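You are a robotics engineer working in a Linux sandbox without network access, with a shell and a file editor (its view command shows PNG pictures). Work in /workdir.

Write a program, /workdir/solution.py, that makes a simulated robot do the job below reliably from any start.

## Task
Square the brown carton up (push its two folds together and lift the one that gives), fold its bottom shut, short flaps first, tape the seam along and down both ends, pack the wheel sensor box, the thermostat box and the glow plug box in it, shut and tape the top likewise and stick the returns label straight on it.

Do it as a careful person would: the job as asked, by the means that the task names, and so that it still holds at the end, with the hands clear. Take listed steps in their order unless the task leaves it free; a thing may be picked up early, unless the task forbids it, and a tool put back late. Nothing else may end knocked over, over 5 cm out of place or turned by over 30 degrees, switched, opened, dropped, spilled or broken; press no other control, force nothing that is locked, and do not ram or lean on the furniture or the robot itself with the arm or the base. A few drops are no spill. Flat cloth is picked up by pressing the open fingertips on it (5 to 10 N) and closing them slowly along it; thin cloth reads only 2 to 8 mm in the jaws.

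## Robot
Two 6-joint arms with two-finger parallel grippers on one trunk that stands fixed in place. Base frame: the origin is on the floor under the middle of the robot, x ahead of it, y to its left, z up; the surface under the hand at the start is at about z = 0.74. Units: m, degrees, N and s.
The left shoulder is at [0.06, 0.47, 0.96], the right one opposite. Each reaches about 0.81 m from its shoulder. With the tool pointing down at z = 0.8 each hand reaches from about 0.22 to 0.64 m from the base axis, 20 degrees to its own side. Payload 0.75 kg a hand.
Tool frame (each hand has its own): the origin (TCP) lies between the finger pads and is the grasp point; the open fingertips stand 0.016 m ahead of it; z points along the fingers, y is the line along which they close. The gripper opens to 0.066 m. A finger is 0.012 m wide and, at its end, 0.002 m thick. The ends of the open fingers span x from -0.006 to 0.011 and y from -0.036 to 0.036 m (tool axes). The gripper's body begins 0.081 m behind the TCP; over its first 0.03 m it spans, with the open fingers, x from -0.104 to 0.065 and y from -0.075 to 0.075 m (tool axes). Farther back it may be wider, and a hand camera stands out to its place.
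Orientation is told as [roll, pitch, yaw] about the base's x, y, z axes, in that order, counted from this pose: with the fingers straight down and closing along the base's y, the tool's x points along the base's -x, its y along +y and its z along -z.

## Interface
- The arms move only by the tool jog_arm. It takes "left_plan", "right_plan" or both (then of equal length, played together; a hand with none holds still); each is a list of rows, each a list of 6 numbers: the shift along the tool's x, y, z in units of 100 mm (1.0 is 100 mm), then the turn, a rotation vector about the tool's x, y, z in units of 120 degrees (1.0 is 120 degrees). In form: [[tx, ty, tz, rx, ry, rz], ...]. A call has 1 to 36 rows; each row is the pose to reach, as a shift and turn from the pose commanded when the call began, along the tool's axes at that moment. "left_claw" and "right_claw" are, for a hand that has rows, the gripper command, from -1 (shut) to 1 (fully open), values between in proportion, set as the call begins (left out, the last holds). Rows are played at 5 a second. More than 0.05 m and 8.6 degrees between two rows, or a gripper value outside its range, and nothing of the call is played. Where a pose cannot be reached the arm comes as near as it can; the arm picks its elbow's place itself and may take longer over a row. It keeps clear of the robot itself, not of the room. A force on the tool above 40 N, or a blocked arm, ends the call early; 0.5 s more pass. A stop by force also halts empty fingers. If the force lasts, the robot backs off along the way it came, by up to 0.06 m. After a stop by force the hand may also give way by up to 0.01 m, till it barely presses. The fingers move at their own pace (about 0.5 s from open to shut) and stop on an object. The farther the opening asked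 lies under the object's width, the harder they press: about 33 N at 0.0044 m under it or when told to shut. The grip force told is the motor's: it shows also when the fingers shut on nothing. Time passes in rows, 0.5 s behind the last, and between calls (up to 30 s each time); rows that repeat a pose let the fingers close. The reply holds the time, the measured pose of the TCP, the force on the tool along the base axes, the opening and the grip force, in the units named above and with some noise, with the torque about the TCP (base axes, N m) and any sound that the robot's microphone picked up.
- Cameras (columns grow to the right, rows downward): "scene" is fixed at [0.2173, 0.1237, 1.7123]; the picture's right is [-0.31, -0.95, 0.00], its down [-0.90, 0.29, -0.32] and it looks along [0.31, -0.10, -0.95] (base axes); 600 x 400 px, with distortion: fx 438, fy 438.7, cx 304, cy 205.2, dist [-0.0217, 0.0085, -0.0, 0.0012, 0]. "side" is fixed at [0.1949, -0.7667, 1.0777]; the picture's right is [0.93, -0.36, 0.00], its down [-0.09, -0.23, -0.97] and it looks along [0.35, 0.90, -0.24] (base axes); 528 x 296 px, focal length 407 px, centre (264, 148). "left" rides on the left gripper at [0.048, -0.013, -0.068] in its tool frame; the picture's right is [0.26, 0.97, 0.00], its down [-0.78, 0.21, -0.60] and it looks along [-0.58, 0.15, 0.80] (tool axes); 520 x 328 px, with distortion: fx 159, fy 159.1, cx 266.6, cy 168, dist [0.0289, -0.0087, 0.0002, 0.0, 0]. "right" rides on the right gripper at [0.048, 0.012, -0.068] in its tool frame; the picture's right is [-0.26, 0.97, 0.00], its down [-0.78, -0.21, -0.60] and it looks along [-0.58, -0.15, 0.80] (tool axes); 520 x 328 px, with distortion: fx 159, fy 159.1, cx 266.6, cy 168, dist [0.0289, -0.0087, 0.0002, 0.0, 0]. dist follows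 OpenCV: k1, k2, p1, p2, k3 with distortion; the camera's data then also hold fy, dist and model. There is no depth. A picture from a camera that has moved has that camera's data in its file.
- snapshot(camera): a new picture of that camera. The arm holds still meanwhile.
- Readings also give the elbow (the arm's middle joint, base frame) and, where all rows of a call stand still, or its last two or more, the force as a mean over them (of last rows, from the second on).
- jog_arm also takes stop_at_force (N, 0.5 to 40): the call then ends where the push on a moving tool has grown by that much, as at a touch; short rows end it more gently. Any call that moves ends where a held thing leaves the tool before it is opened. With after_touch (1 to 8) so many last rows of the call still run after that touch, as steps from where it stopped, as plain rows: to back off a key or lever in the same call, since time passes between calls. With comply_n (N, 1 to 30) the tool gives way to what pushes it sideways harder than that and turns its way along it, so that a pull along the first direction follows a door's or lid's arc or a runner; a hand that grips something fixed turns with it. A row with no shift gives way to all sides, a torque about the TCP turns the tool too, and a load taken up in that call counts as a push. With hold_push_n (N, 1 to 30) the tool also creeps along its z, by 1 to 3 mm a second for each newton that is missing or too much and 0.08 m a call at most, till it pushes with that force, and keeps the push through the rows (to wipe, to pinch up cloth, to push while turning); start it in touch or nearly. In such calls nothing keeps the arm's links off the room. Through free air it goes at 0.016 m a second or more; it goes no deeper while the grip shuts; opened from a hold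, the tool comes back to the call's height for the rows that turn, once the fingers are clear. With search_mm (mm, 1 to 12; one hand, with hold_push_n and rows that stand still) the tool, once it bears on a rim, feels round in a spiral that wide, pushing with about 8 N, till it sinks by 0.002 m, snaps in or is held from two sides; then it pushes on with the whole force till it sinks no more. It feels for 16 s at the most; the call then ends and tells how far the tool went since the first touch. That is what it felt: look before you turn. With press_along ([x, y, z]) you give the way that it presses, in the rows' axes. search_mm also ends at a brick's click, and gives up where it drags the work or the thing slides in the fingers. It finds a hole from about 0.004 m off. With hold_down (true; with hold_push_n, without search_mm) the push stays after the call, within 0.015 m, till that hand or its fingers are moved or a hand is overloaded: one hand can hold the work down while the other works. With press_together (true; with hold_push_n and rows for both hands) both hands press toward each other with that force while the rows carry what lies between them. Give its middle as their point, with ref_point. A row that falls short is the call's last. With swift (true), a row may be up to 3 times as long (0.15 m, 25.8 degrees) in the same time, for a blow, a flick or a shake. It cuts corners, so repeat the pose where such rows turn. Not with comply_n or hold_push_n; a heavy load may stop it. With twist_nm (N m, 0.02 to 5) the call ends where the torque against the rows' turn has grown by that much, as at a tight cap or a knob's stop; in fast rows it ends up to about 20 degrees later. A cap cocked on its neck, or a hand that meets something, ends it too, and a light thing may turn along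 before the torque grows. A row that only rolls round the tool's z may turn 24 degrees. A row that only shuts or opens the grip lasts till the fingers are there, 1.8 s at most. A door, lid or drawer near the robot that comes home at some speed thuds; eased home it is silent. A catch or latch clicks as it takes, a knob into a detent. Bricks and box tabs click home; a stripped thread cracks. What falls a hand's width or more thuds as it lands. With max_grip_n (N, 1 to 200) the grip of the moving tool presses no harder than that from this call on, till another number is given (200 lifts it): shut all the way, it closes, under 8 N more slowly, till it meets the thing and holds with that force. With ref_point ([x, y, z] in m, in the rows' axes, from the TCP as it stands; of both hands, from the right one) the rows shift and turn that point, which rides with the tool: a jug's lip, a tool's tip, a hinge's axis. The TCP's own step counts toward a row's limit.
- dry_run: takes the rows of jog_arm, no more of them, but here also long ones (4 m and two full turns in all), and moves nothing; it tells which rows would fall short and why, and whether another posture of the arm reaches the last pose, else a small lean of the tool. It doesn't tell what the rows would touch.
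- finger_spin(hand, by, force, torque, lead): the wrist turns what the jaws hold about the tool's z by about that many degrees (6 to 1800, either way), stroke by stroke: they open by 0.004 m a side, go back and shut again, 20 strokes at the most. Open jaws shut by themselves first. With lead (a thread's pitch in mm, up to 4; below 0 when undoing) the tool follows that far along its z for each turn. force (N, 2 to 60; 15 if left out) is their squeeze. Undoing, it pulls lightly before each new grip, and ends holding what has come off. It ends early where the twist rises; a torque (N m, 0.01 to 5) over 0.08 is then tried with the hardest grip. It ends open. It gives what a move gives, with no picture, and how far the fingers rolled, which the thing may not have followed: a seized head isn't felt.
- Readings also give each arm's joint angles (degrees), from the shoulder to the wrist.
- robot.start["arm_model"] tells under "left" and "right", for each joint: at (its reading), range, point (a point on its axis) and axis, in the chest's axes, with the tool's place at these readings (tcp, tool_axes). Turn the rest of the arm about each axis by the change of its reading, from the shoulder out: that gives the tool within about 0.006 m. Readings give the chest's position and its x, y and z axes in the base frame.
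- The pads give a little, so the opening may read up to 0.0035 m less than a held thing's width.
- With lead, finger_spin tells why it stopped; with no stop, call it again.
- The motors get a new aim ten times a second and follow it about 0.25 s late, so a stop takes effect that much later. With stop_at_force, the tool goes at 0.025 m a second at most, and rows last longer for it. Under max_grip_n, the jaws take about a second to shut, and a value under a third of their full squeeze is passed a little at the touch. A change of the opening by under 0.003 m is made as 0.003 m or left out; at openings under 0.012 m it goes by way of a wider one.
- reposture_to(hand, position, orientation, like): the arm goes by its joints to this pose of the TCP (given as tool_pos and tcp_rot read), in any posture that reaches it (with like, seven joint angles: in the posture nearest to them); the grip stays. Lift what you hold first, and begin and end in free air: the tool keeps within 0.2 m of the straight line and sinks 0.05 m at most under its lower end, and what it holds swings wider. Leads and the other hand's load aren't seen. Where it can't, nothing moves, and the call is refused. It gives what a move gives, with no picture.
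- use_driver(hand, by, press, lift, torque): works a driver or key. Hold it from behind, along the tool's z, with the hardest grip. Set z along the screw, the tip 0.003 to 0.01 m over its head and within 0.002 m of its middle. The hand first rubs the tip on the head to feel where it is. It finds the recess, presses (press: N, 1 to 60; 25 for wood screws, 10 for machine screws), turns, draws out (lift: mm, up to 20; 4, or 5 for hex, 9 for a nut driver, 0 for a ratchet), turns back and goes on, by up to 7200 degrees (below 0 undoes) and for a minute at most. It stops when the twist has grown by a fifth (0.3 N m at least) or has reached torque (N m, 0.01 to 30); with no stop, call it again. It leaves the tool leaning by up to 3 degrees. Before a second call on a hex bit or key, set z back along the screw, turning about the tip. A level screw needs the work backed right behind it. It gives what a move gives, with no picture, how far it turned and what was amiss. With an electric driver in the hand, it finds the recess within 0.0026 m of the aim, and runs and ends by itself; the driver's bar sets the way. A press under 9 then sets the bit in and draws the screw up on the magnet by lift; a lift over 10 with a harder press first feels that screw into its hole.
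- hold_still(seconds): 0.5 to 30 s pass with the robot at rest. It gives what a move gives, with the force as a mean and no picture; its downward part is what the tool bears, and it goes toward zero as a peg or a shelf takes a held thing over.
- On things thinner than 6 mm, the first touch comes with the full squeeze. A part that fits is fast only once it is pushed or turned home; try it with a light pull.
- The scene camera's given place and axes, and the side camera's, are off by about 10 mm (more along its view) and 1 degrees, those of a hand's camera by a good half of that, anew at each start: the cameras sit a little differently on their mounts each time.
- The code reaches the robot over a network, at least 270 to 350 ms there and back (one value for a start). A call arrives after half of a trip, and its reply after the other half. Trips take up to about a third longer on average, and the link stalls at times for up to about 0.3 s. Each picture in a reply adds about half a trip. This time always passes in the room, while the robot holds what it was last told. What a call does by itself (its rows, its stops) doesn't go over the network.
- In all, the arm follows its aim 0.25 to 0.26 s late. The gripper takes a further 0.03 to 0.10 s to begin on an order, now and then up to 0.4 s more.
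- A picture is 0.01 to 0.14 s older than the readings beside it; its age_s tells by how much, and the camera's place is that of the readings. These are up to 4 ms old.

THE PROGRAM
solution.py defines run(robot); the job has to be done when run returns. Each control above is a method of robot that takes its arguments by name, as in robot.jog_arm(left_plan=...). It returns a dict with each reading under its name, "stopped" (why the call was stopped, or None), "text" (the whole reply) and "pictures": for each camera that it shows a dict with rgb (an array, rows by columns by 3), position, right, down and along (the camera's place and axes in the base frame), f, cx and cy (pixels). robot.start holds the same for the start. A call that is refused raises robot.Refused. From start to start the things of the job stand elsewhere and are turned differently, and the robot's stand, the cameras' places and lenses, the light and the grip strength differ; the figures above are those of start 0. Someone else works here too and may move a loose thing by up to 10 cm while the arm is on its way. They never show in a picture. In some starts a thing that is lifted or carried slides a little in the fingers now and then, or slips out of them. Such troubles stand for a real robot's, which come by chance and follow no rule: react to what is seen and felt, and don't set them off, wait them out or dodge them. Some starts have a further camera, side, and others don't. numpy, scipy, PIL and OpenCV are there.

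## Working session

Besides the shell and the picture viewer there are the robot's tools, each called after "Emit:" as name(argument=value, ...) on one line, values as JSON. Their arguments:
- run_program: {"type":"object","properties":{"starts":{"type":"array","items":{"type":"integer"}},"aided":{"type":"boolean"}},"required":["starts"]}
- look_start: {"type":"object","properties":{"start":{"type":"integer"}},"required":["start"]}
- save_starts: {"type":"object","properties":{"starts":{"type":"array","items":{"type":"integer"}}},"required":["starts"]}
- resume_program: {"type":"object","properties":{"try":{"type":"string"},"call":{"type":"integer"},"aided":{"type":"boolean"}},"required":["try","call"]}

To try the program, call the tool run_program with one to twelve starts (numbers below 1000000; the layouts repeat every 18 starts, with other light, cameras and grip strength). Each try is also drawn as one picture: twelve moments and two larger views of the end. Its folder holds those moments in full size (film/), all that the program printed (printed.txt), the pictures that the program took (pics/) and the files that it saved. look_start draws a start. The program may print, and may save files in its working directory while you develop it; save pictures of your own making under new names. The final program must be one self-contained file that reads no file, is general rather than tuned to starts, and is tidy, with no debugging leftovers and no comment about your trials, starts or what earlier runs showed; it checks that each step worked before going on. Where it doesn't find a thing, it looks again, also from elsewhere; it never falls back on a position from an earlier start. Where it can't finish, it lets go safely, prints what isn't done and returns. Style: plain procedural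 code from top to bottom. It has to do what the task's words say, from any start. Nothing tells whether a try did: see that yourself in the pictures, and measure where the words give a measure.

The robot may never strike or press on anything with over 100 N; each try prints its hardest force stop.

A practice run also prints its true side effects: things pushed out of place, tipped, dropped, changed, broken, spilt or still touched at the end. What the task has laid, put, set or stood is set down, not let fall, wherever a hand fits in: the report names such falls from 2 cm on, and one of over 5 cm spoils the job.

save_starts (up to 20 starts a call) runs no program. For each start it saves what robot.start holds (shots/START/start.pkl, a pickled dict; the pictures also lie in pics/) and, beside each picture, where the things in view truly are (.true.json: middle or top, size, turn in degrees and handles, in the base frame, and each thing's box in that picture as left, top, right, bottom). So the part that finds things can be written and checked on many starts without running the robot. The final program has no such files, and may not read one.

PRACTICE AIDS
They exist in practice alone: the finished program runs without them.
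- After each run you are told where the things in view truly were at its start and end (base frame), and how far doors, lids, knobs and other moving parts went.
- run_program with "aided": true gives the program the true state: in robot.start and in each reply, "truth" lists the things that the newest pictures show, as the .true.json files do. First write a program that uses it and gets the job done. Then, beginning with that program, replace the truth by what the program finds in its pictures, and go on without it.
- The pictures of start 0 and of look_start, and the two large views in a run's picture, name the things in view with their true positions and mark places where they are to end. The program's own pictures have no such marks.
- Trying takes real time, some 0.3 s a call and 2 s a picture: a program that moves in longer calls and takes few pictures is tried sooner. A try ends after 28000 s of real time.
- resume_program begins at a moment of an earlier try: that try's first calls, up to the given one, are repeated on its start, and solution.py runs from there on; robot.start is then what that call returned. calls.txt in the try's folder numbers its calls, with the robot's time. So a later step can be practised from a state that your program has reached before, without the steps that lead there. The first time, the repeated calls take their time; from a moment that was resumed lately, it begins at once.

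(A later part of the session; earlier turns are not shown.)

```bash
cd /workdir && cat solution.py dev/h.py dev/e1.py
```

```text
import sys; sys.path.insert(0,'/workdir/dev')
from e1 import *
SL={'wheel sensor box':(-.022,-.045,22,11),'thermostat box':(-.022,.055,-12,11),'glow plug box':(.038,.0,10,-20)}
def run(robot):
    begin(robot,'049_start0','flipped');k='left'
    c,A=carry0(*now_up((.423,.002,.792),0),(.42,.06),0);rest('right')
    cp('topack');del obstacles['boxes']
    for n,(x,y,pitch,tilt) in SL.items():
        t=D.truth[n];b=V(*t['centre']);H=t['size'][2];g=b+Z*(H/2-.004)
        def grips(g):
            o=[]
            for f in(0,180):
                R=pointing(t['yaw']+f,90-pitch);w=[(g+Z*.05,R),(g,R)];o.append((best_posture(k,w,ignore=('bench',))[1],w))
            return max(o,key=lambda a:a[0])
        if grips(g)[0]<0:
            az=heading(b-shoulder(k));R=pointing(az,65);d=-spin(Z,az)[:,0]*.07
            w=[touch(b+Z*(H/2+z)+d*s,R,-Z) for z,s in((.04,0),(-.01,0),(-.01,1),(.04,1))]
            begin_way(k,w,.02);move({k:w},step=.008,free=True);rest(k);snap('scene');t=D.truth[n];print('dragged',t['centre'],t['yaw'],b+d);g=g+d if D.mock else V(*t['centre'])+Z*(H/2-.004)
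        w=grips(g)[1];begin_way(k,w,.066);move({k:w},step=.008);move({k:w[1]},jaws=0,pause=6,max_grip_n=14);move({k:w[0]},free=True);st(k);snap('left')
        R=A@spin(Y,tilt)@pointing(-90,90-pitch);z=.749+(H-.004)*cos(tilt)+t['size'][1]/2*abs(sin(tilt))
        P=c*V(1,1,0)+A@V(x,y,0);w=[(P+Z*.99,R),(P+Z*z,R)]
        arm[k].held=np.array([[0,0,.015,.03],[.03,0,.015,.035],[-.03,0,.015,.035]]);arm[k].weight=1
        begin_way(k,w);move({k:w},step=.012);st(k);snap('left');print(D.truth[n]['centre'],D.truth[n]['tilt'])
        move({k:w[1]},jaws=.066,pause=3);arm[k].held=np.zeros((0,4));arm[k].weight=0;move({k:w[0]},step=.015,free=True);snap('left');st();print(fmt((V(*D.truth[n]['centre'])-c)@A),D.truth[n]['yaw'],D.truth[n]['tilt'])
    rest(k);snap('scene');cp('packed')
    c,A=carry0(*now_up(c,0),(.44,-.066),38);cp('work')
"""dev harness: executes src/*.py in this namespace, adds truth helpers"""
import glob,pickle,os,sys,copy,traceback
for _f in sorted(glob.glob('/workdir/src/*.py')): exec(compile(open(_f).read(),_f,'exec'))
np.set_printoptions(precision=4,suppress=True,linewidth=200)
V=vec
D=SimpleNamespace(n=0,truth={},seen=[],mock=False,robot=None,save=True)
STATE=['arm','obstacles']+[k for k in('world','views') if k in globals()]
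def note(r):
    for t in r.get('truth',[]): D.truth[t['name']]=t
    if 'truth' in r: D.seen=[t['name'] for t in r['truth']]
class Proxy:
    def __getattr__(s,name):
        if name in('start','Refused'): return getattr(D.robot,name)
        def f(**k):
            r=getattr(D.robot,name)(**k);D.n+=1;note(r)
            if name=='snapshot':
                if not D.mock and D.save:
                    c=k['camera'];p=r['pictures'][c];cv2.imwrite(f's{D.n:03d}_{c}.png',p['rgb'][:,:,::-1])
                    pickle.dump(dict(pic={k:v for k,v in p.items() if k!='rgb'},truth=r.get('truth'),now={k:v for k,v in link.now.items() if k not in('pictures','truth')},**{k:globals()[k] for k in STATE if k!='views'}),open(f's{D.n:03d}_{c}.pkl','wb'))
            else:
                extra=[l[:160] for l in r['text'].split('\n') if not l.startswith(('time_s','left_','right_','chest','left joints','right joints','stops so far'))]
                if extra: print(f'[{D.n}]',extra)
            return r
        return f
def begin(robot,run=None,name=None):
    D.robot=robot;D.mock=robot.mock is True;link.robot=Proxy()
    if run:
        st=pickle.load(open(f'/workdir/runs/{run}/cp_{name}.pkl','rb'));D.n=st['n'];link.now.update(st['now']);D.truth=st['truth'];D.seen=st['seen']
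        for k in STATE:
            if k in st:
                g=globals()[k]
                if isinstance(g,list): g[:]=st[k]
                else: (g if isinstance(g,dict) else vars(g)).update(st[k] if isinstance(g,dict) else vars(st[k]))
        if D.mock: robot.at(arm,link.now)
    else:
        link.now.update(robot.start);note(robot.start)
        for h in SIDE: settle(h)
        if D.mock: D.truth=pickle.load(open('/workdir/runs/025_start0/cp_square.pkl','rb'))['truth']
def cp(name):
    if not D.mock: pickle.dump(dict(n=D.n,truth=D.truth,seen=D.seen,now={k:v for k,v in link.now.items() if k!='pictures'},**{k:globals()[k] for k in STATE}),open(f'cp_{name}.pkl','wb'))
    print(f'== {name} @{D.n} t={link.now["time_s"]:.0f}')
def snap(*cams):
    if not D.mock:
        for c in cams: link.robot.snapshot(camera=c)
def wait(s): call('hold_still',seconds=s)
FIX0={'left':V(.37,1.28,-1.36,-1.95,1.68,3.71,-6.55,.06,6.69,.11,.11,-.06),'right':V(.12,.75,-1.03,-1.25,1.79,-2.59,-.27,4.41,-5.96,.31,-.06,-.09)}
def fmt(v,k=1000): return '('+','.join(f'{x*k:.0f}' for x in v)+')'
def st(*hs,tag=''):
    if D.mock: return
    o=f'[{D.n}]{tag}'
    for h in hs: o+=f" {h[0]}:e={fmt(actual(h)[0]-meant(h)[0])} F={fmt(link.now[h+'_contact_force'],1)} o={opening(h)*1000:.1f}"
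    T=D.truth
    if 'brown carton' in T:
        t=T['brown carton']
        def a(n): return f"{T[n]['now']+.01:.0f}" if n in D.seen else '?'
        w=[T[n]['now'] if 'back' not in n else 180-T[n]['now'] for n in D.seen if n.endswith('wall')]
        o+=f" C={fmt(t['centre'])}{'' if 'brown carton' in D.seen else '?'} y{t['yaw']:.0f} t{t['tilt']} w={round(w[0]) if w else '?'} "+' '.join(e[0]+':'+'/'.join(a(f'brown carton {s} {e} flap') for s in('left','right','front','back')) for e in('bottom','top'))
    print(o)
def truebox():
    """true carton frame: centre, columns (to top, to left wall, front->back)"""
    T=D.truth
    w=[n for n in D.seen if n.endswith(' wall')][0];u=-unit(V(*T[w]['axis']))
    n=[n for n in D.seen if 'flap' in n and('front' in n or 'back' in n)][0]
    d=unit(V(*T[n]['axis']))*(1 if ('front' in n)==('bottom' in n) else -1)
    a=T[w]['now'] if 'back' not in w else 180-T[w]['now']
    e=unit(np.cross(u,d));d=np.cross(e,u);return V(*T['brown carton']['centre'])+e*(.0018+.085*sin(a))-d*.085*cos(a),np.c_[u,d,e]
def why(hand,poses):
    q=None
    for p in poses:
        ps=postures(hand,p)
        if not ps: print('  out of reach',fmt(p[0]),round(norm(p[0]-p[1]@LINKS[5]-shoulder(hand)),3));continue
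        q=ps[0] if q is None else posture_near(hand,p,q)
        g=gaps(hand,q[None])[0];print('  ',fmt(p[0]),fmt(q,1),(list(obstacles)+['base','other'])[g.argmin()],round(g.min(),3))

_best=best_posture
def best_posture(hand,poses,*a,**k):
    r=_best(hand,poses,*a,**k)
    if r[0] is None and sys._getframe(1).f_code.co_name=='begin_way': print('NO POSTURE',hand);why(hand,poses[::max(1,len(poses)//6)]+poses[-1:])
    return r
from h import *
def scene0():
    for k in SIDE: arm[k].fix=FIX0[k]
    obstacles['feeder']=(V(.42,-.33,.778),np.eye(3),V(.072,.06,.038))
    obstacles['gun']=(V(.626,-.404,.769),spin(Z,-98),V(.154,.063,.029))
    obstacles['leaflet']=(V(.85,-.04,.872),spin(Y,-54),V(.165,.21,.005))
    obstacles['boxes']=(V(.5,.32,.76),np.eye(3),V(.18,.1,.02))
    obstacles['carton']=(V(.48,-.02,.747),np.eye(3),V(.136,.205,.007))
def square0():
    RL=pointing(-25,39,-90);u=-np.sign(RL[2,1])*.002
    w=[tip_at(V(.48,y,z),pointing(0,90),0,.002) for y,z in((-.228,.84),(-.232,.744),(-.2,.744),(-.21,.744),(-.21,.85))]
    begin_way('right',w,0);move({'right':w},step=.01)
    snap('scene');o=V(.001,.024,0)
    L=lambda x,z:tip_at(V(x,.03,z)+o,RL,0,u)
    begin_way('left',[L(.33,.78),L(.33,.74)],0)
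    move({'left':L(.33,.75)},step=.01,free=True)
    move({'left':L(.33,.733)},step=.005)
    p,R=actual('left');zl=(p+R@V(0,u,.016))[2]
    move({'left':L(.327,zl+.009)},free=True)
    move({'left':L(.334,zl+.0065)},free=True)
    move({'left':[L(.348,zl+.0065),L(.354,zl),L(.351,zl-.012)]},step=.003);st('left')
    H=V(.411,-.034,.7437)
    def arc(a,into):
        t=np.interp(a,(0,20,60,90,130),(3,15,50,55,55))
        d=spin(X,-a)@V(np.interp(a,(60,90),(0,.035)),-.167,-.004)+spin(X,-max(a,90-t))@V(0,np.interp(a,(2,15),(.003,.015)),into)
        return tip_at(H+d,pointing(90,90-t),-.006)
    def way(a,b): return [arc(t,np.interp(t,(2,30),(.01,.003))) for t in np.linspace(a,b,int(abs(a-b)/4)+2)]
    p,R=arc(2,-.006);begin_way('right',[(p+Z*.06,R)]+way(2,133)[::4]);move({'right':(p,R)},step=.01,free=True)
    move({'right':way(2,133)},step=.015);st('right');wait(20)
    move({'right':way(133,70)},free=True);st()
    move({'left':[meant('left',V(0,0,.025)),meant('left',V(-.04,0,.06))]},free=True)
    snap('scene')
def two(ps): return {k:[p[k] for p in ps] for k in SIDE}
def upright():
    """centre and level axes (long side nearest +x first) of the true carton"""
    c,A=truebox();return c,spin(Z,wrap(heading(A[:,1]),180))
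GRIP=[V(.195,.034,.004),np.eye(3)]
def gun_tool(p,G): return p+G@GRIP[0],G@GRIP[1]
def gun_axes(d,pitch):
    a=d*cos(pitch)+Z*sin(pitch);b=Z*cos(pitch)-d*sin(pitch);return np.c_[a,b,np.cross(a,b)]
def gst():
    if not D.mock:
        p,R=actual('right');G=R@GRIP[1].T;r=p-G@GRIP[0];t=D.truth.get('red tape gun')
        if 'red tape gun' in D.seen: print('   roller',fmt(r),'gun centre',fmt((V(*t['centre'])-r)@G),'handle',fmt((V(*t['handles'][0])-r)@G),t['tilt'],link.now['right_moment'])

def truegun():
    t=D.truth['red tape gun'];a=-V(cos(t['yaw']),sin(t['yaw']),0);G=np.c_[a,np.cross(-Z,a),-Z];return V(*t['handles'][0])-G@V(.234,.034,0),G
def gunheld(w=4):
    arm['right'].weight=w
    arm['right'].held=np.array([np.r_[(V(a,b,0)-GRIP[0])@GRIP[1],r] for a,b,r in((.12,.05,.03),(.1,.064,.055),(.005,.008,.03),(.04,.03,.035),(.25,.033,.02),(.28,.033,.02))])
def yaw0(turn,to):
    c,A=truebox()
    obstacles['carton']=(c,A,V(.137,.125,.09))
    rest('right')
    def yw(s,up=0):
        T=spin(Z,turn*s);cc=c+(V(*to,c[2])-c)*s
        return cc+T@V(.087,.07,.124+up),T@pointing(-90,55)
    W=[yw(0,.05),yw(0)]+[yw(t,.002) for t in np.linspace(0,1,6)]
    begin_way('left',W,.03);move({'left':W[1]},step=.01);move({'left':W[1]},jaws=0,pause=5)
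    move({'left':W[2:]},step=.012);st('left')
    move({'left':yw(1)},jaws=.03,pause=3);move({'left':yw(1,.05)},free=True);snap('scene');st()
    c,T=(V(*to,.876),spin(Z,turn-90)) if D.mock else upright()
    obstacles['carton']=(c,T,V(.125,.09,.137));return c,T
def long0(c,T):
    def lg(a,off=0):
        o={}
        for k,s in SIDE.items():
            d=T[:,1]*s;R=T@(pointing(-20,50) if s>0 else pointing(90,45));f=Z*cos(a)-d*sin(a);n=d*cos(a)+Z*sin(a)
            o[k]=tip_at(c+T@V(-.06 if s>0 else -.05,0,.0505)+d*.087+f*(.075 if s>0 else np.interp(a,(45,90),(.07,.05)))+n*(.008+off),R)
        return o
    for k in SIDE: begin_way(k,two([lg(0,.02),lg(45),lg(90)])[k],0)
    move(two([lg(t) for t in np.arange(0,91,5)]));st(*SIDE)
    hold=lambda z:tip_at(c+T@V(-.07,.008,.0525+z),T@pointing(0,50),.006)
    move({'left':hold(.004)},step=.005,turn=3)
    move({'left':hold(.004)},jaws=.06,pause=4);st(*SIDE)
    move({'left':hold(-.012)},step=.004);st(*SIDE)
    move({'right':meant('right',T@V(0,-.06,.06))},free=True);st('left')
    obstacles['carton']=(c-Z*.04,T,V(.125,.09,.095))
def rollup(g0,G0):
    p0=gun_tool(g0,G0)[0];n=unit(np.cross(Z,p0-shoulder('right')));W=[]
    for s in np.linspace(0,1,16)[:13]:
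        G=spin(n,-80*s)@G0@spin(Z,35*min(1,1.5*s));k=V(0,0,.029)
        p,R=gun_tool(g0+G0@k-G@k+Z*.011*sin(80*s),G);W.append((p-n*(n@(p-p0)),R))
    return W
def joints_of(hand,W,q):
    o=[q]
    for w in W: o.append(posture_near(hand,w,o[-1]))
    return o[1:]
def takegun0():
    a=V(cos(82),sin(82),0);G0=np.c_[a,np.cross(-Z,a),-Z];g0=V(.556,-.536,.769)
    W=[gun_tool(g0+Z*.05,G0),gun_tool(g0,G0)]
    begin_way('right',W,.045,('gun',));del obstacles['gun'];move({'right':W[1]},step=.008)
    move({'right':W[1]},jaws=0,pause=6,max_grip_n=200)
    gunheld(3)
    Q=joints_of('right',rollup(g0,G0),meant_joints('right'))

    follow({'right':Q});gst();gunheld(5);print(link.now['right_joint angles'],Q[-1])
    move({'right':meant('right',Z*.1)},free=True);st('right');gst()
GRIP[:]=V(.182,.036,.007),spin(Z,180)
def gunpose():
    """true roller centre and axes of the held gun"""
    t=D.truth['red tape gun'];G=actual('right')[1]@GRIP[1].T;m=V(*t['centre']);u=unit(V(*t['handles'][0])-m);n=G@unit(V(.0925,-.017,0))
    G=spin(np.degrees(np.cross(n,u)))@G;return m-G@V(.1415,.051,0),G
def regrip_from_truth():
    r,G=gunpose();p,R=actual('right');GRIP[:]=(p-r)@G,G.T@R
def touch(p,R,push,y=0): return tip_at(p,R,np.interp(R[:,0]@push,(-.1,.1),(-.006,.008)),y)
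def rolling(g0,G0):
    p0,R=gun_tool(g0,G0);R0=pointing(heading(-R[:,0]),90);n=unit(np.cross(Z,p0-shoulder('right')));foot=(V(0,0,.029)-GRIP[0])@GRIP[1];W=[(p0,R0)]
    for s in np.linspace(0,1,13):
        R=spin(n,-64*s)@R0@spin(Z,35*min(1,1.2*s));p=g0+Z*(.011*sin(64*s)-.029)-R@foot;W.append((p-n*(n@(p-p0)),R))
    return W
def now_up(mockc,mockyaw):
    if D.mock: return V(*mockc),spin(Z,mockyaw)
    snap('scene');c,A=truebox();return c,spin(Z,wrap(heading(A[:,2]),180))
def carry0(c,A,to,yaw,dip=80):
    obstacles['carton']=(c+Z*.04,A,V(.09,.125,.097))
    pin=lambda c,A,deep=.012:{k:(c+A@V(0,s*.121,.1315-deep),A@pointing(0,dip)) for k,s in SIDE.items()}
    c2,A2=V(*to,c[2]),spin(Z,yaw)
    W=[pin(c,A,-.035),pin(c,A),pin(c+Z*.015,A),pin(c2+Z*.015,A2),pin(c2,A2),pin(c2,A2,-.04)]
    for k in SIDE: begin_way(k,two(W)[k],.04)
    move(two(W[:2]),step=.01);move(two(W[1:2]),jaws=0,pause=6,max_grip_n=15)
    move(two(W[2:5]),step=.012);st(*SIDE);move(two(W[4:5]),jaws=.03,pause=3);move(two(W[5:]),step=.01,free=True)
    c,A=now_up(c2,yaw);obstacles['carton']=(c+Z*.04,A,V(.09,.125,.097));print('carried',fmt(c),round(heading(A[:,0]),1));return c,A
```

Emit:
resume_program(try="049_start0", call=153, aided=true)

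```text
start 0: the program ran to its end; ended at 640 s after 61 calls; force stops 0; side effects: none; picture: runs/050_start0/film.png
truly, at the start (base frame, m): brown carton middle [0.48, 0.065, 0.742], turned -90.0 degrees; wheel sensor box middle [0.374, 0.247, 0.758], turned -176.0 degrees; brown carton inside top [0.435, 0.065, 0.828], turned -90.0 degrees; thermostat box middle [0.511, 0.342, 0.76], turned -53.0 degrees; glow plug box middle [0.623, 0.282, 0.754], turned 59.0 degrees; returns label middle [0.405, -0.33, 0.815], turned -90.0 degrees; brown carton back bottom flap middle [0.386, -0.105, 0.752], turned to 0.0 degrees (shut 90.0, open 0.0); brown carton right bottom flap middle [0.39, -0.14, 0.745], turned to -0.0 degrees (shut 90.0, open 0.0); brown carton front bottom flap middle [0.386, 0.065, 0.742], turned to 0.0 degrees (shut 90.0, open 0.0); brown carton back wall middle [0.48, -0.105, 0.752], turned to 178.0 degrees (shut 90.0, open 0.0); brown carton left bottom flap middle [0.39, 0.1, 0.749], turned to 0.0 degrees (shut 90.0, open 0.0); brown carton left wall middle [0.48, 0.1, 0.749], turned to 2.0 degrees (shut 90.0, open 0.0); brown carton back top flap middle [0.574, -0.105, 0.752], turned to 0.0 degrees (shut 90.0, open 0.0); brown carton right top flap middle [0.57, -0.14, 0.745], turned to -0.0 degrees (shut 90.0, open 0.0); brown carton front top flap middle [0.574, 0.065, 0.742], turned to 0.0 degrees (shut 90.0, open 0.0); brown carton left top flap middle [0.57, 0.1, 0.749], turned to 0.0 degrees (shut 90.0, open 0.0)
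truly, at the end (base frame, m): brown carton middle [0.51, -0.013, 0.792], turned -53.0 degrees; wheel sensor box middle [0.442, -0.13, 0.765], turned -39.0 degrees; brown carton inside top [0.441, -0.065, 0.748], turned -53.0 degrees; thermostat box middle [0.38, -0.033, 0.767], turned 128.0 degrees; glow plug box middle [0.598, 0.224, 0.754], turned 59.0 degrees; returns label middle [0.405, -0.33, 0.815], turned -90.0 degrees; brown carton right top flap middle [0.514, -0.163, 0.882], turned to 0.4 degrees (shut 90.0, open 0.0); brown carton left top flap middle [0.368, 0.032, 0.882], turned to 0.3 degrees (shut 90.0, open 0.0); brown carton front top flap middle [0.51, -0.012, 0.886], turned to -0.8 degrees (shut 90.0, open 0.0); brown carton back top flap middle [0.373, -0.118, 0.886], turned to 1.1 degrees (shut 90.0, open 0.0); brown carton right wall middle [0.514, -0.163, 0.792], turned to 89.3 degrees (shut 90.0, open 0.0); brown carton left wall middle [0.368, 0.032, 0.792], turned to 89.3 degrees (shut 90.0, open 0.0); brown carton right bottom flap middle [0.488, -0.129, 0.746], turned to 90.0 degrees (shut 90.0, open 0.0); brown carton back wall middle [0.372, -0.118, 0.792], turned to 90.7 degrees (shut 90.0, open 0.0); brown carton left bottom flap middle [0.394, -0.002, 0.746], turned to 90.0 degrees (shut 90.0, open 0.0); brown carton front bottom flap middle [0.475, -0.039, 0.742], turned to 90.3 degrees (shut 90.0, open 0.0)
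truly, parts that move: brown carton back bottom flap turns from 90 (shut) to 0 (open) degrees: 0 at the start, 0 to 90.4 on the way, 90.3 at the end; brown carton right bottom flap turns from 90 (shut) to 0 (open) degrees: -0 at the start, -0 to 93.5 on the way, 90 at the end; brown carton front bottom flap turns from 90 (shut) to 0 (open) degrees: 0 at the start, 0 to 90.4 on the way, 90.3 at the end; brown carton back wall turns from 90 (shut) to 0 (open) degrees: 178 at the start, 90.7 to 178 on the way, 90.7 at the end; brown carton left bottom flap turns from 90 (shut) to 0 (open) degrees: 0 at the start, 0 to 93.5 on the way, 90 at the end; brown carton left wall turns from 90 (shut) to 0 (open) degrees: 2 at the start, 2 to 89.3 on the way, 89.3 at the end; brown carton back top flap turns from 90 (shut) to 0 (open) degrees: 0 at the start, 0 to 1.1 on the way, 1.1 at the end; brown carton right top flap turns from 90 (shut) to 0 (open) degrees: -0 at the start, -0 to 1.8 on the way, 0.4 at the end
[161] l:e=(1,1,-0) F=(0,-1,2) o=2.6 r:e=(-1,0,0) F=(1,1,2) o=2.6 C=(506,63,795) y-90 t90 w=89 b:91/92/90/? t:0/1/1/1
carried (419,62,792) 0.0
== topack @165 t=496
[170] l:e=(0,0,0) F=(0,0,-6) o=51.0 C=(505,63,792) y-90 t90 w=89 b:91/92/90/90 t:1/?/1/1
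[173] l:e=(0,1,-1) F=(1,-2,2) o=51.0 C=(505,63,792) y-90 t90 w=89 b:91/91/90/90 t:?/1/1/1
[0.396, 0.018, 0.772] 11
[177] C=(505,63,792) y-90 t90 w=89 b:?/90/90/90 t:1/1/1/1
(-26,-44,-27) -90.0 0
[182] l:e=(0,0,0) F=(0,0,-6) o=53.9 C=(505,63,792) y-90 t90 w=89 b:91/90/90/90 t:1/?/1/1
[186] l:e=(-1,2,-1) F=(-1,1,1) o=53.9 C=(505,63,792) y-90 t90 w=89 b:91/90/90/90 t:1/?/1/1
[0.395, 0.119, 0.776] 11
[190] C=(505,63,792) y-90 t90 w=89 b:90/?/90/90 t:1/1/1/1
(-26,56,-25) 92.0 0
[194] l:e=(0,0,0) F=(-0,-0,-3) o=0.0 C=(505,63,792) y-90 t90 w=89 b:90/90/90/90 t:1/?/1/1
[197] l:e=(20,-6,45) F=(-1,0,11) o=0.0 C=(506,63,792) y-90 t89 w=89 b:90/90/90/90 t:1/1/-8/?
[0.598, 0.224, 0.754] 0
[201] C=(512,62,792) y-91 t90 w=89 b:90/90/90/? t:1/1/-1/1
(179,162,-38) 59.0 0
== packed @203 t=610
[211] l:e=(1,1,-2) F=(0,-1,1) o=2.6 r:e=(0,-2,-3) F=(1,1,1) o=2.6 C=(510,-12,795) y-53 t91 w=89 b:90/90/90/? t:0/1/-1/1
carried (441,-66,792) 36.9
== work @214 t=640
```

```bash
cd /workdir && cp solution.py dev/e_pack.py; for f in e_roll e_short e_hold e_tape e_gundown e_flip mock; do echo "#### $f"; cat dev/$f.py; done
```

```text
#### e_roll
import sys; sys.path.insert(0,'/workdir/dev')
from e1 import *
def pin(c,A,deep=.012,dip=20):
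    return {k:(c+A@V(-.1315+deep,s*.121,0),A@pointing(0,dip)) for k,s in SIDE.items()}
def two(ps): return {k:[p[k] for p in ps] for k in SIDE}
def run(robot):
    begin(robot,'025_start0','square')
    c,A=truebox();print(c,A)
    for n in D.seen:
        if 'carton' in n: print(n,(V(*D.truth[n].get('centre',[0,0,0]))-c)@A,D.truth[n].get('size'))
    obstacles['carton']=(c,A,V(.137,.125,.09))
    def at(t,up=.01): return V(np.interp(t,(15,90),(c[0],.405)),np.interp(t,(0,60),(c[1],0)),.74+.0875*cos(t)+.1355*sin(t)+up),spin(Y,t)
    W=[pin(c,A,-.03),pin(c,A)]+[pin(*at(t)) for t in range(0,91,15)]
    for k in SIDE: begin_way(k,two(W)[k],.04)
    move(two(W[:2]),step=.01);st(*SIDE)
    move(two(W[1:2]),jaws=0,pause=6,max_grip_n=15);st(*SIDE)
    snap('side')
    move(two(W[2:]),step=.015);st(*SIDE);snap('side')
    move(two([pin(*at(90,-.001))]),step=.005);st(*SIDE)
    move(two([pin(*at(90,-.001))]),jaws=.03,pause=3);st(*SIDE)
    move(two([pin(*at(90,0),-.03,-20)]),step=.01,free=True);snap('side','scene');st()
    cp('up')
    c,A=at(90,0) if D.mock else truebox()
    obstacles['carton']=(c,A,V(.137,.125,.09))
    def fl(a,off=0):
        o={}
        for k,s in SIDE.items():
            d=A[:,1]*s;R=pointing(heading(-d),np.interp(a,(0,135),(45,60)));f=Z*cos(a)-d*sin(a);n=d*cos(a)+Z*sin(a)
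            o[k]=tip_at(c+Z*.0465+d*.1215+f*.06+n*(.005+off),R)
        return o
    for k in SIDE: begin_way(k,two([fl(0,.025),fl(60),fl(135)])[k],0)
    last=0
    for a in(30,60,90,105,120,135):
        move(two([fl(t) for t in np.arange(last,a+1,5)]));st('left',tag=a)
        last=max(0,a-70)
        move(two([fl(t) for t in np.arange(a,last-1,-10)]));st()
    snap('side')
#### e_short
import sys; sys.path.insert(0,'/workdir/dev')
from e1 import *
def run(robot):
    begin(robot,'026_start0','up')
    c,A=truebox()
    obstacles['carton']=(c,A,V(.137,.125,.09))
    def fl(a,off=0):
        o={}
        for k,s in SIDE.items():
            d=A[:,1]*s;R=pointing(heading(-d),np.interp(a,(0,90,150),(45,55,75)));f=Z*cos(a)-d*sin(a);n=d*cos(a)+Z*sin(a)
            o[k]=tip_at(c+Z*.0465+d*.1215+f*np.interp(a,(90,135),(.06,.04))+n*(.002+off),R,np.interp(a,(30,60),(-.006,.006)))
        return o
    for k in SIDE: begin_way(k,two([fl(0,.025),fl(60),fl(165)])[k],0)
    last=0
    for a in(140,150,160,170):
        move(two([fl(t) for t in np.arange(last,a+1,5)]));wait(12);st(*SIDE,tag=a)
        if a==150: snap('side')
        last=70
        move(two([fl(t) for t in np.arange(a,last-1,-10)]));st()
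    move({k:meant(k,V(0,s*.05,.1)) for k,s in SIDE.items()},free=True)
    cp('short')
#### e_hold
import sys; sys.path.insert(0,'/workdir/dev')
from e1 import *
def run(robot):
    begin(robot,'029_start0','short')
    c,A=truebox()
    obstacles['carton']=(c,A,V(.137,.125,.09))
    rest('right')
    def yw(t,up=0):
        T=spin(Z,t);cc=c+(V(.465,0,c[2])-c)*min(1,t/40)
        return cc+T@V(.087,.07,.124+up),T@pointing(-90,55)
    W=[yw(0,.05),yw(0)]+[yw(t,.002) for t in range(0,91,10)]
    begin_way('left',W,.03);move({'left':W[1]},step=.01);move({'left':W[1]},jaws=0,pause=5)
    move({'left':W[2:]},step=.012);st('left')
    move({'left':yw(90)},jaws=.03,pause=3);move({'left':yw(90,.05)},free=True);snap('scene');st()
    cp('yawed')
    c,T=(V(.46,0,.876),np.eye(3)) if D.mock else upright()
    obstacles['carton']=(c,T,V(.125,.09,.137))
    def lg(a,off=0):
        o={}
        for k,s in SIDE.items():
            d=T[:,1]*s;R=T@(pointing(-20,50) if s>0 else pointing(90,45));f=Z*cos(a)-d*sin(a);n=d*cos(a)+Z*sin(a)
            o[k]=tip_at(c+T@V(-.06 if s>0 else -.05,0,.0505)+d*.087+f*(.075 if s>0 else np.interp(a,(45,90),(.07,.05)))+n*(.008+off),R)
        return o
    for k in SIDE: begin_way(k,two([lg(0,.02),lg(45),lg(90)])[k],0)
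    move(two([lg(t) for t in np.arange(0,91,5)]));st(*SIDE);snap('side','scene','left')
    hold=lambda z:tip_at(c+T@V(-.07,.008,.0525+z),T@pointing(0,50),.006)
    move({'left':hold(.004)},step=.005,turn=3)
    move({'left':hold(.004)},jaws=.06,pause=4);st(*SIDE)
    move({'left':hold(-.012)},step=.004);st(*SIDE)
    move({'right':meant('right',V(0,-.06,.06))},free=True);st('left');snap('side','scene','left')
    cp('held')
    a=V(cos(82),sin(82),0);G0=np.c_[a,np.cross(-Z,a),-Z];g0=V(.556,-.536,.769)
    W=[gun_tool(g0+Z*.05,G0),gun_tool(g0,G0)]
    begin_way('right',W,.05,('gun',));move({'right':W[1]},step=.008)
    move({'right':W[1]},jaws=0,pause=6,max_grip_n=200);st('right');snap('scene');gst()
    arm['right'].weight=3
    arm['right'].held=np.array([np.r_[(V(a,b,0)-GRIP[0])@GRIP[1],r] for a,b,r in((.12,.05,.03),(.1,.064,.058),(.005,.008,.032),(.04,.03,.035),(.25,.033,.02),(.28,.033,.02))])
    move({'right':[gun_tool(g0+Z*.04,G0),gun_tool(g0+V(-.03,0,.12),G0)]},step=.01,free=True);st('right');snap('scene','side','right');gst()
    cp('gun')
#### e_tape
import sys; sys.path.insert(0,'/workdir/dev')
from e1 import *
def run(robot):
    begin(robot,'032_start0','ready')
    c,T=V(.4305,-.0675,.929),spin(Z,-52.2);d=-T[:,0]
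    r=.012;L=.1235
    def at(s,z,n,p,F,off=0):
        N=Z*cos(n)+d*sin(n);q=c+Z*z+d*s+N*(r+off);g,R=gun_tool(q,gun_axes(d,p))
        return g-N*F*V(.0014,.0014,.001),spin(np.cross(q-g,N*F),-5)@R
    def go(*w,step=.006,cams=()):
        move({'right':[at(*x) for x in w]},step=step,turn=3);snap(*cams)
        if not D.mock:
            p,G=gunpose();p=p-c;print(D.n,'aim',fmt(w[-1][:2]),w[-1][2:5],'true',fmt([p@d,p[2],p@T[:,1]]),round(np.degrees(np.arctan2(G[2,0],G[:,0]@d))),'o',opening('right'),'e',fmt((actual('right')[0]-meant('right')[0])@np.c_[d,Z]),'M',round(V(*link.now['right_moment'])@T[:,1],2))
    go((-L,-.06,-90,95,0,.015))
    if not D.mock: regrip_from_truth()
    go((-L,-.06,-90,95,0,.005));cp('wall')
    go((-L,-.06,-90,95,5),(-L,-.004,-90,95,5))
    go((-L+.008,0,-45,90,5),(-L+.012,0,0,85,15))
    go((-.03,0,0,80,15),cams=('side',))
    hold=lambda z:tip_at(c+T@V(-.06,.07,z),T@pointing(-62,48),.006)
    move({'left':meant('left',Z*.03)},free=True);move({'left':hold(.02)},jaws=0);move({'left':hold(-.012)},step=.005)
    go((-.03,0,0,80,0,.005),(.0,0,0,80,0,.005),cams=('side',));go((0,0,0,80,15))
    go((L,0,0,78,15))
    cp('edge')
    go((L,0,45,75,0),(L,0,80,60,0,.004),(L,-.015,90,30,0,.004),cams=('side',));go((L,-.015,90,30,6));go((L,-.06,90,30,6),cams=('scene',))
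    cp('down')
    for p in(40,45,50,55,60): go((L,-.06,90,p,3))
    go((L,-.06,90,50,0,.04),(L,.05,90,50,0,.04),(-L-.1,.05,90,80,0,0),cams=('side',),step=.02)
    move({'left':meant('left',Z*.03)},free=True);begin_way('left',[(c+d*.14+Z*.02,T@pointing(0,30))],.066);snap('left','scene');st()
    cp('taped')
#### e_gundown
import sys; sys.path.insert(0,'/workdir/dev')
from e1 import *
def squeeze(c,A,dip,into,h=-.022):
    # A columns: across, seam (toward left), up
    return {k:touch(c+A@V(0,s*(.1235-into),h),A@pointing(-90*s,min(dip,20) if s>0 else dip,90-90*s),-s*A[:,1]) for k,s in SIDE.items()}
def run(robot):
    begin(robot,'036_start0','taped')
    rest('left');snap('scene')
    if not D.mock: regrip_from_truth()
    else: GRIP[:]=V(.1922,.0381,-.01),spin(Z,180)@spin(V(-1.3,-7,-4.1))
    print(GRIP[0],turn_between(spin(Z,180),GRIP[1]))
    a=V(cos(82),sin(82),0);G0=np.c_[a,np.cross(-Z,a),-Z];g0=V(.556,-.536,.769)
    W=rolling(g0,G0);q0=best_posture('right',W[:1],ignore=('bench',))[0]
    Q=joints_of('right',W+[(W[-1][0]+Z*z,W[-1][1]) for z in(.01,.02,.04,.06,.08,.1)],q0)
    print(Q[0],Q[12],Q[-1],arm['right'].q);travel('right',Q[-1]);follow({'right':Q[-2:-8:-1]});gunheld(3);st('right');follow({'right':Q[-8::-1]});st('right')
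    arm['right'].weight=0;arm['right'].held=np.zeros((0,4))
    move({'right':W[0]},jaws=.045,pause=3);move({'right':meant('right',Z*.06)},free=True)
    obstacles['gun']=(V(.626,-.404,.769),spin(Z,-98),V(.154,.063,.029))
    snap('scene');st();print(D.truth['red tape gun'])
    cp('gundown')
    c,T=upright();A=T@spin(Z,90);h0=heading(A[:,0]);print(c,h0)
    obstacles['carton']=(c-Z*.04,T,V(.125,.09,.095))
    to=V(.42,0.02,.0)
    W=[squeeze(c,A,50,-.025),squeeze(c,A,50,.008),squeeze(c+Z*.015,A,50,.008),squeeze((c+to)/2*V(1,1,0)+Z*.9,spin(Z,h0/2),45,.008),squeeze(to+Z*.92,np.eye(3),20,.008)]
    W+=[squeeze(to+Z*.92,spin(Y,SG*t),np.interp(t,(0,30,150,180),(20,0,0,-20)),.008) for t in range(10,181,10)]
    W+=[squeeze(to+Z*.7935,spin(Y,180),-40,.008),squeeze(to+Z*.7935,spin(Y,180),-40,-.025)]
    for k in SIDE:
        if 0: [why(j,two(W)[j][:5]+two(W)[j][5::6]) for j in SIDE if k=='left']
        begin_way(k,two(W)[k],.06)
    move(two(W[:2]),step=.005);st(*SIDE)
    move(two(W[2:5]),step=.012);snap('side');st(*SIDE)
    move(two(W[5:14]));snap('side');st(*SIDE)
    move(two(W[14:-1]),step=.012);snap('side');st(*SIDE)
    move(two(W[-1:]),step=.008,free=True);snap('scene');st(*SIDE)
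    cp('flipped')
SG=int(os.environ.get('SG',-1))
#### e_flip
import sys; sys.path.insert(0,'/workdir/dev')
from e1 import *
def squeeze(c,A,into):
    return {k:touch(c+A@V(-.042,s*(.1235-into),.012),A@pointing(-90*s,max(0,100*A[2,2]-90)*(s<0),RL*s),-s*A[:,1]) for k,s in SIDE.items()}
RL=0
def pin(c,A,deep=.012,dip=24):
    return {k:(c+A@V(-.1315+deep,s*.121,0),A@pointing(0,dip)) for k,s in SIDE.items()}
def run(robot):
    begin(robot,'039_start0','gundown')
    c,T=upright();A=T@spin(Z,90);h0=heading(A[:,0])
    obstacles['carton']=(c-Z*.04,T,V(.125,.09,.095))
    to=V(.48,0.03,0);I=.005
    def at(t,up=.015):
        s=min(1,t/50);return (c+(to-c)*s)*V(1,1,0)+Z*(.74+.0885*sin(t)+.136*cos(t)+up),spin(Z,h0*(1-s))@spin(Y,t)
    W=[squeeze(c,A,-.015),squeeze(c,A,I)]+[squeeze(*at(t),I) for t in range(0,91,10)]+[squeeze(*at(90,0),I),squeeze(*at(90,0),-.02)]
    print([W[-1][k][1][2,0] for k in SIDE])
    for k in SIDE: begin_way(k,two(W)[k],.045)
    move(two(W[:2]),step=.005);st(*SIDE)
    move(two(W[2:-2]),step=.012);snap('side');st(*SIDE)
    move(two(W[-2:]),step=.006,free=True);snap('scene');st(*SIDE)
    cp('lying')
    c,A=(at(90,0)[0],np.eye(3)) if D.mock else truebox();A=spin(Z,wrap(heading(A[:,0]),180));print(c,heading(A[:,0]))
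    obstacles['carton']=(c-X*.04,A,V(.097,.125,.09))
    def at(t,up=.012): return V(np.interp(t,(15,90),(c[0],.42)),np.interp(t,(0,60),(c[1],0)),.74+.0885*cos(t)+.0525*sin(t)+up),spin(Y,t)
    W=[pin(c,A,-.03),pin(c,A)]+[pin(*at(t)) for t in range(0,91,15)]
    for k in SIDE: begin_way(k,two(W)[k],.04)
    move(two(W[:2]),step=.01)
    move(two(W[1:2]),jaws=0,pause=6,max_grip_n=15);st(*SIDE)
    move(two(W[2:6]),step=.015);snap('side');st(*SIDE)
    move(two(W[6:]),step=.015);snap('side');st(*SIDE)
    move(two([pin(*at(90,-.001))]),step=.005)
    move(two([pin(*at(90,-.001))]),jaws=.03,pause=3)
    move(two([pin(*at(90,0),-.04,-20)]),step=.01,free=True);snap('scene');st()
    cp('flipped')
#### mock
"""kinematic stand-in for the robot: finds refused rows, reach and joint-limit trouble"""
import sys,runpy; sys.path.insert(0,'/workdir/dev')
import h
from h import *
class Mock:
    mock=True
    class Refused(Exception): pass
    def __init__(s):
        s.cmd={k:(V(.35,.3*SIDE[k],1),pointing(0,90)) for k in SIDE};s.q={k:postures(k,s.cmd[k])[0] for k in SIDE};s.o={k:.066 for k in SIDE};s.t=0;s.start=s.reply();s.said=set()
        for k in SIDE: s.cmd[k]=aim_for(k,s.q[k],np.zeros(6))
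    def at(s,arm,now):
        s.cmd={k:arm[k].aim for k in SIDE};s.q={k:arm[k].q for k in SIDE};s.o={k:now[k+'_opening'] for k in SIDE}
    def reply(s):
        r=dict(time_s=s.t,stopped=None,text='time_s')
        for k in SIDE:
            p,R=tool(k,s.q[k]);r.update({k+'_tool_pos':p,k+'_tcp_rot':Rotation.from_matrix(R@DOWN).as_euler('xyz',degrees=True),k+'_contact_force':V(0,0,0),k+'_moment':V(0,0,0),k+'_opening':s.o[k],k+'_joint angles':np.insert(s.q[k],2,0)})
        return r
    def say(s,*a):
        line=[f.lineno for f in traceback.extract_stack() if f.filename.endswith('solution.py')]
        if (D.n,a[:2]) not in s.said: s.said.add((D.n,a[:2]));print('MOCK',line,*a)
    def follow(s,k,c):
        q=posture_near(k,c,s.q[k])
        if (q<LOW).any() or (q>HIGH).any(): s.say('joint limit',k,q.round())
        if np.abs(q-s.q[k]).max()>35: s.say('jump',k,s.q[k].round(),q.round())
        lo,hi=[2*q-posture_near(k,aim_for(k,q,np.ones(6)*e),q) for e in(1,-1)]
        s.q[k]=np.clip(s.q[k],lo,hi)
    def check(s,ks):
        keep={k:arm[k].q for k in SIDE}
        for k in SIDE: arm[k].q=s.q[k]
        for k in ks:
            for n,g in zip(list(obstacles)+['base','other arm'],gaps(k,meant_joints(k)[None],s.o[k])[0]):
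                if g<{'carton':-1,'bench':-.016}.get(n,0): s.say(n,k,round(g,3))
        for k in SIDE: arm[k].q=keep[k]
    def jog_arm(s,**a):
        ks=[k for k in SIDE if k+'_plan' in a];c0=dict(s.cmd)
        for i in range(len(a[ks[0]+'_plan'])):
            for k in ks:
                if k+'_claw' in a: s.o[k]=(a[k+'_claw']+1)*.033
                p0,R0=c0[k];r=a[k+'_plan'][i]
                c=(p0+R0@V(*r[:3])/10,R0@spin(V(*r[3:])*120))
                if norm(c[0]-s.cmd[k][0])>.05 or norm(turn_between(c[1],s.cmd[k][1]))>8.6: raise s.Refused('long row')
                s.cmd[k]=c;s.follow(k,c)
            s.t+=.2;s.check(ks)
        s.t+=.85
        return s.reply()
    def reposture_to(s,hand,position,orientation,like):
        s.cmd[hand]=(V(*position),Rotation.from_euler('xyz',orientation,degrees=True).as_matrix()@DOWN);s.q[hand]=np.delete(like,2);s.follow(hand,s.cmd[hand]);s.t+=3;return s.reply()
    def hold_still(s,seconds): s.t+=seconds;return s.reply()
try: runpy.run_path(sys.argv[1] if len(sys.argv)>1 else '/workdir/solution.py')['run'](Mock())
except Trouble as e: print('TROUBLE',e,[(f.name,f.lineno) for f in traceback.extract_tb(e.__traceback__)][1:])
```

```bash
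cd /workdir && cat runs/050_start0/printed.txt | head -30; ls runs/050_start0; cat dev/mont.py dev/end.py
```

```text
[161] l:e=(1,1,-0) F=(0,-1,2) o=2.6 r:e=(-1,0,0) F=(1,1,2) o=2.6 C=(506,63,795) y-90 t90 w=89 b:91/92/90/? t:0/1/1/1
carried (419,62,792) 0.0
== topack @165 t=496
[170] l:e=(0,0,0) F=(0,0,-6) o=51.0 C=(505,63,792) y-90 t90 w=89 b:91/92/90/90 t:1/?/1/1
[173] l:e=(0,1,-1) F=(1,-2,2) o=51.0 C=(505,63,792) y-90 t90 w=89 b:91/91/90/90 t:?/1/1/1
[0.396, 0.018, 0.772] 11
[177] C=(505,63,792) y-90 t90 w=89 b:?/90/90/90 t:1/1/1/1
(-26,-44,-27) -90.0 0
[182] l:e=(0,0,0) F=(0,0,-6) o=53.9 C=(505,63,792) y-90 t90 w=89 b:91/90/90/90 t:1/?/1/1
[186] l:e=(-1,2,-1) F=(-1,1,1) o=53.9 C=(505,63,792) y-90 t90 w=89 b:91/90/90/90 t:1/?/1/1
[0.395, 0.119, 0.776] 11
[190] C=(505,63,792) y-90 t90 w=89 b:90/?/90/90 t:1/1/1/1
(-26,56,-25) 92.0 0
[194] l:e=(0,0,0) F=(-0,-0,-3) o=0.0 C=(505,63,792) y-90 t90 w=89 b:90/90/90/90 t:1/?/1/1
[197] l:e=(20,-6,45) F=(-1,0,11) o=0.0 C=(506,63,792) y-90 t89 w=89 b:90/90/90/90 t:1/1/-8/?
[0.598, 0.224, 0.754] 0
[201] C=(512,62,792) y-91 t90 w=89 b:90/90/90/? t:1/1/-1/1
(179,162,-38) 59.0 0
== packed @203 t=610
[211] l:e=(1,1,-2) F=(0,-1,1) o=2.6 r:e=(0,-2,-3) F=(1,1,1) o=2.6 C=(510,-12,795) y-53 t91 w=89 b:90/90/90/? t:0/1/-1/1
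carried (441,-66,792) 36.9
== work @214 t=640
calls.txt
cp_packed.pkl
cp_topack.pkl
cp_work.pkl
film
film.png
pics
printed.txt
s154_scene.pkl
s154_scene.png
s164_scene.pkl
s164_scene.png
s171_left.pkl
s171_left.png
s174_left.pkl
s174_left.png
s177_left.pkl
s177_left.png
s183_left.pkl
s183_left.png
s187_left.pkl
s187_left.png
s190_left.pkl
s190_left.png
s195_left.pkl
s195_left.png
s198_left.pkl
s198_left.png
s201_left.pkl
s201_left.png
s203_scene.pkl
s203_scene.png
s204_scene.pkl
s204_scene.png
s214_scene.pkl
s214_scene.png
solution.py
#!/usr/bin/env python3
import os,sys
if os.path.exists(sys.argv[1]): os.remove(sys.argv[1])
"""mont.py out scale cols files... : a montage"""
import sys,cv2,numpy as np,os
out,sc,cols=sys.argv[1],float(sys.argv[2]),int(sys.argv[3])
ims=[]
for f in sys.argv[4:]:
    crop=None
    if '@' in f: f,c=f.split('@'); crop=list(map(int,c.split(',')))
    im=cv2.imread(f)
    if crop: im=im[crop[1]:crop[3],crop[0]:crop[2]]
    im=cv2.resize(im,None,fx=sc,fy=sc,interpolation=cv2.INTER_CUBIC if sc>1 else cv2.INTER_AREA)
    cv2.putText(im,os.path.basename(f)[:-4],(3,14),0,0.5,(0,255,255),1)
    ims.append(im)
h=max(i.shape[0] for i in ims);w=max(i.shape[1] for i in ims)
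rows=(len(ims)+cols-1)//cols
M=np.zeros((rows*h,cols*w,3),np.uint8)
for k,i in enumerate(ims): M[k//cols*h:k//cols*h+i.shape[0],k%cols*w:k%cols*w+i.shape[1]]=i
cv2.imwrite(out,M)
import cv2,sys,glob,numpy as np
o=[]
for r in sys.argv[1:]:
    a=cv2.imread(glob.glob(f'/workdir/runs/{r}*/film.png')[0]);o.append(a[600:])
cv2.imwrite('/workdir/v/a.png',np.vstack(o))
```

View /workdir/runs/050_start0/film.png

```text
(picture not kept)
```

```bash
cd /workdir; cd runs/050_start0; ls film; python3 ../../dev/mont.py ../../v/a.png 1 3 s171_left.png s174_left.png s177_left.png s187_left.png s198_left.png s203_scene.png
```

```text
00_397s.png
01_421s.png
02_447s.png
03_471s.png
04_491s.png
05_517s.png
06_546s.png
07_576s.png
08_610s.png
09_611s.png
10_640s.png
11_640s.png
```

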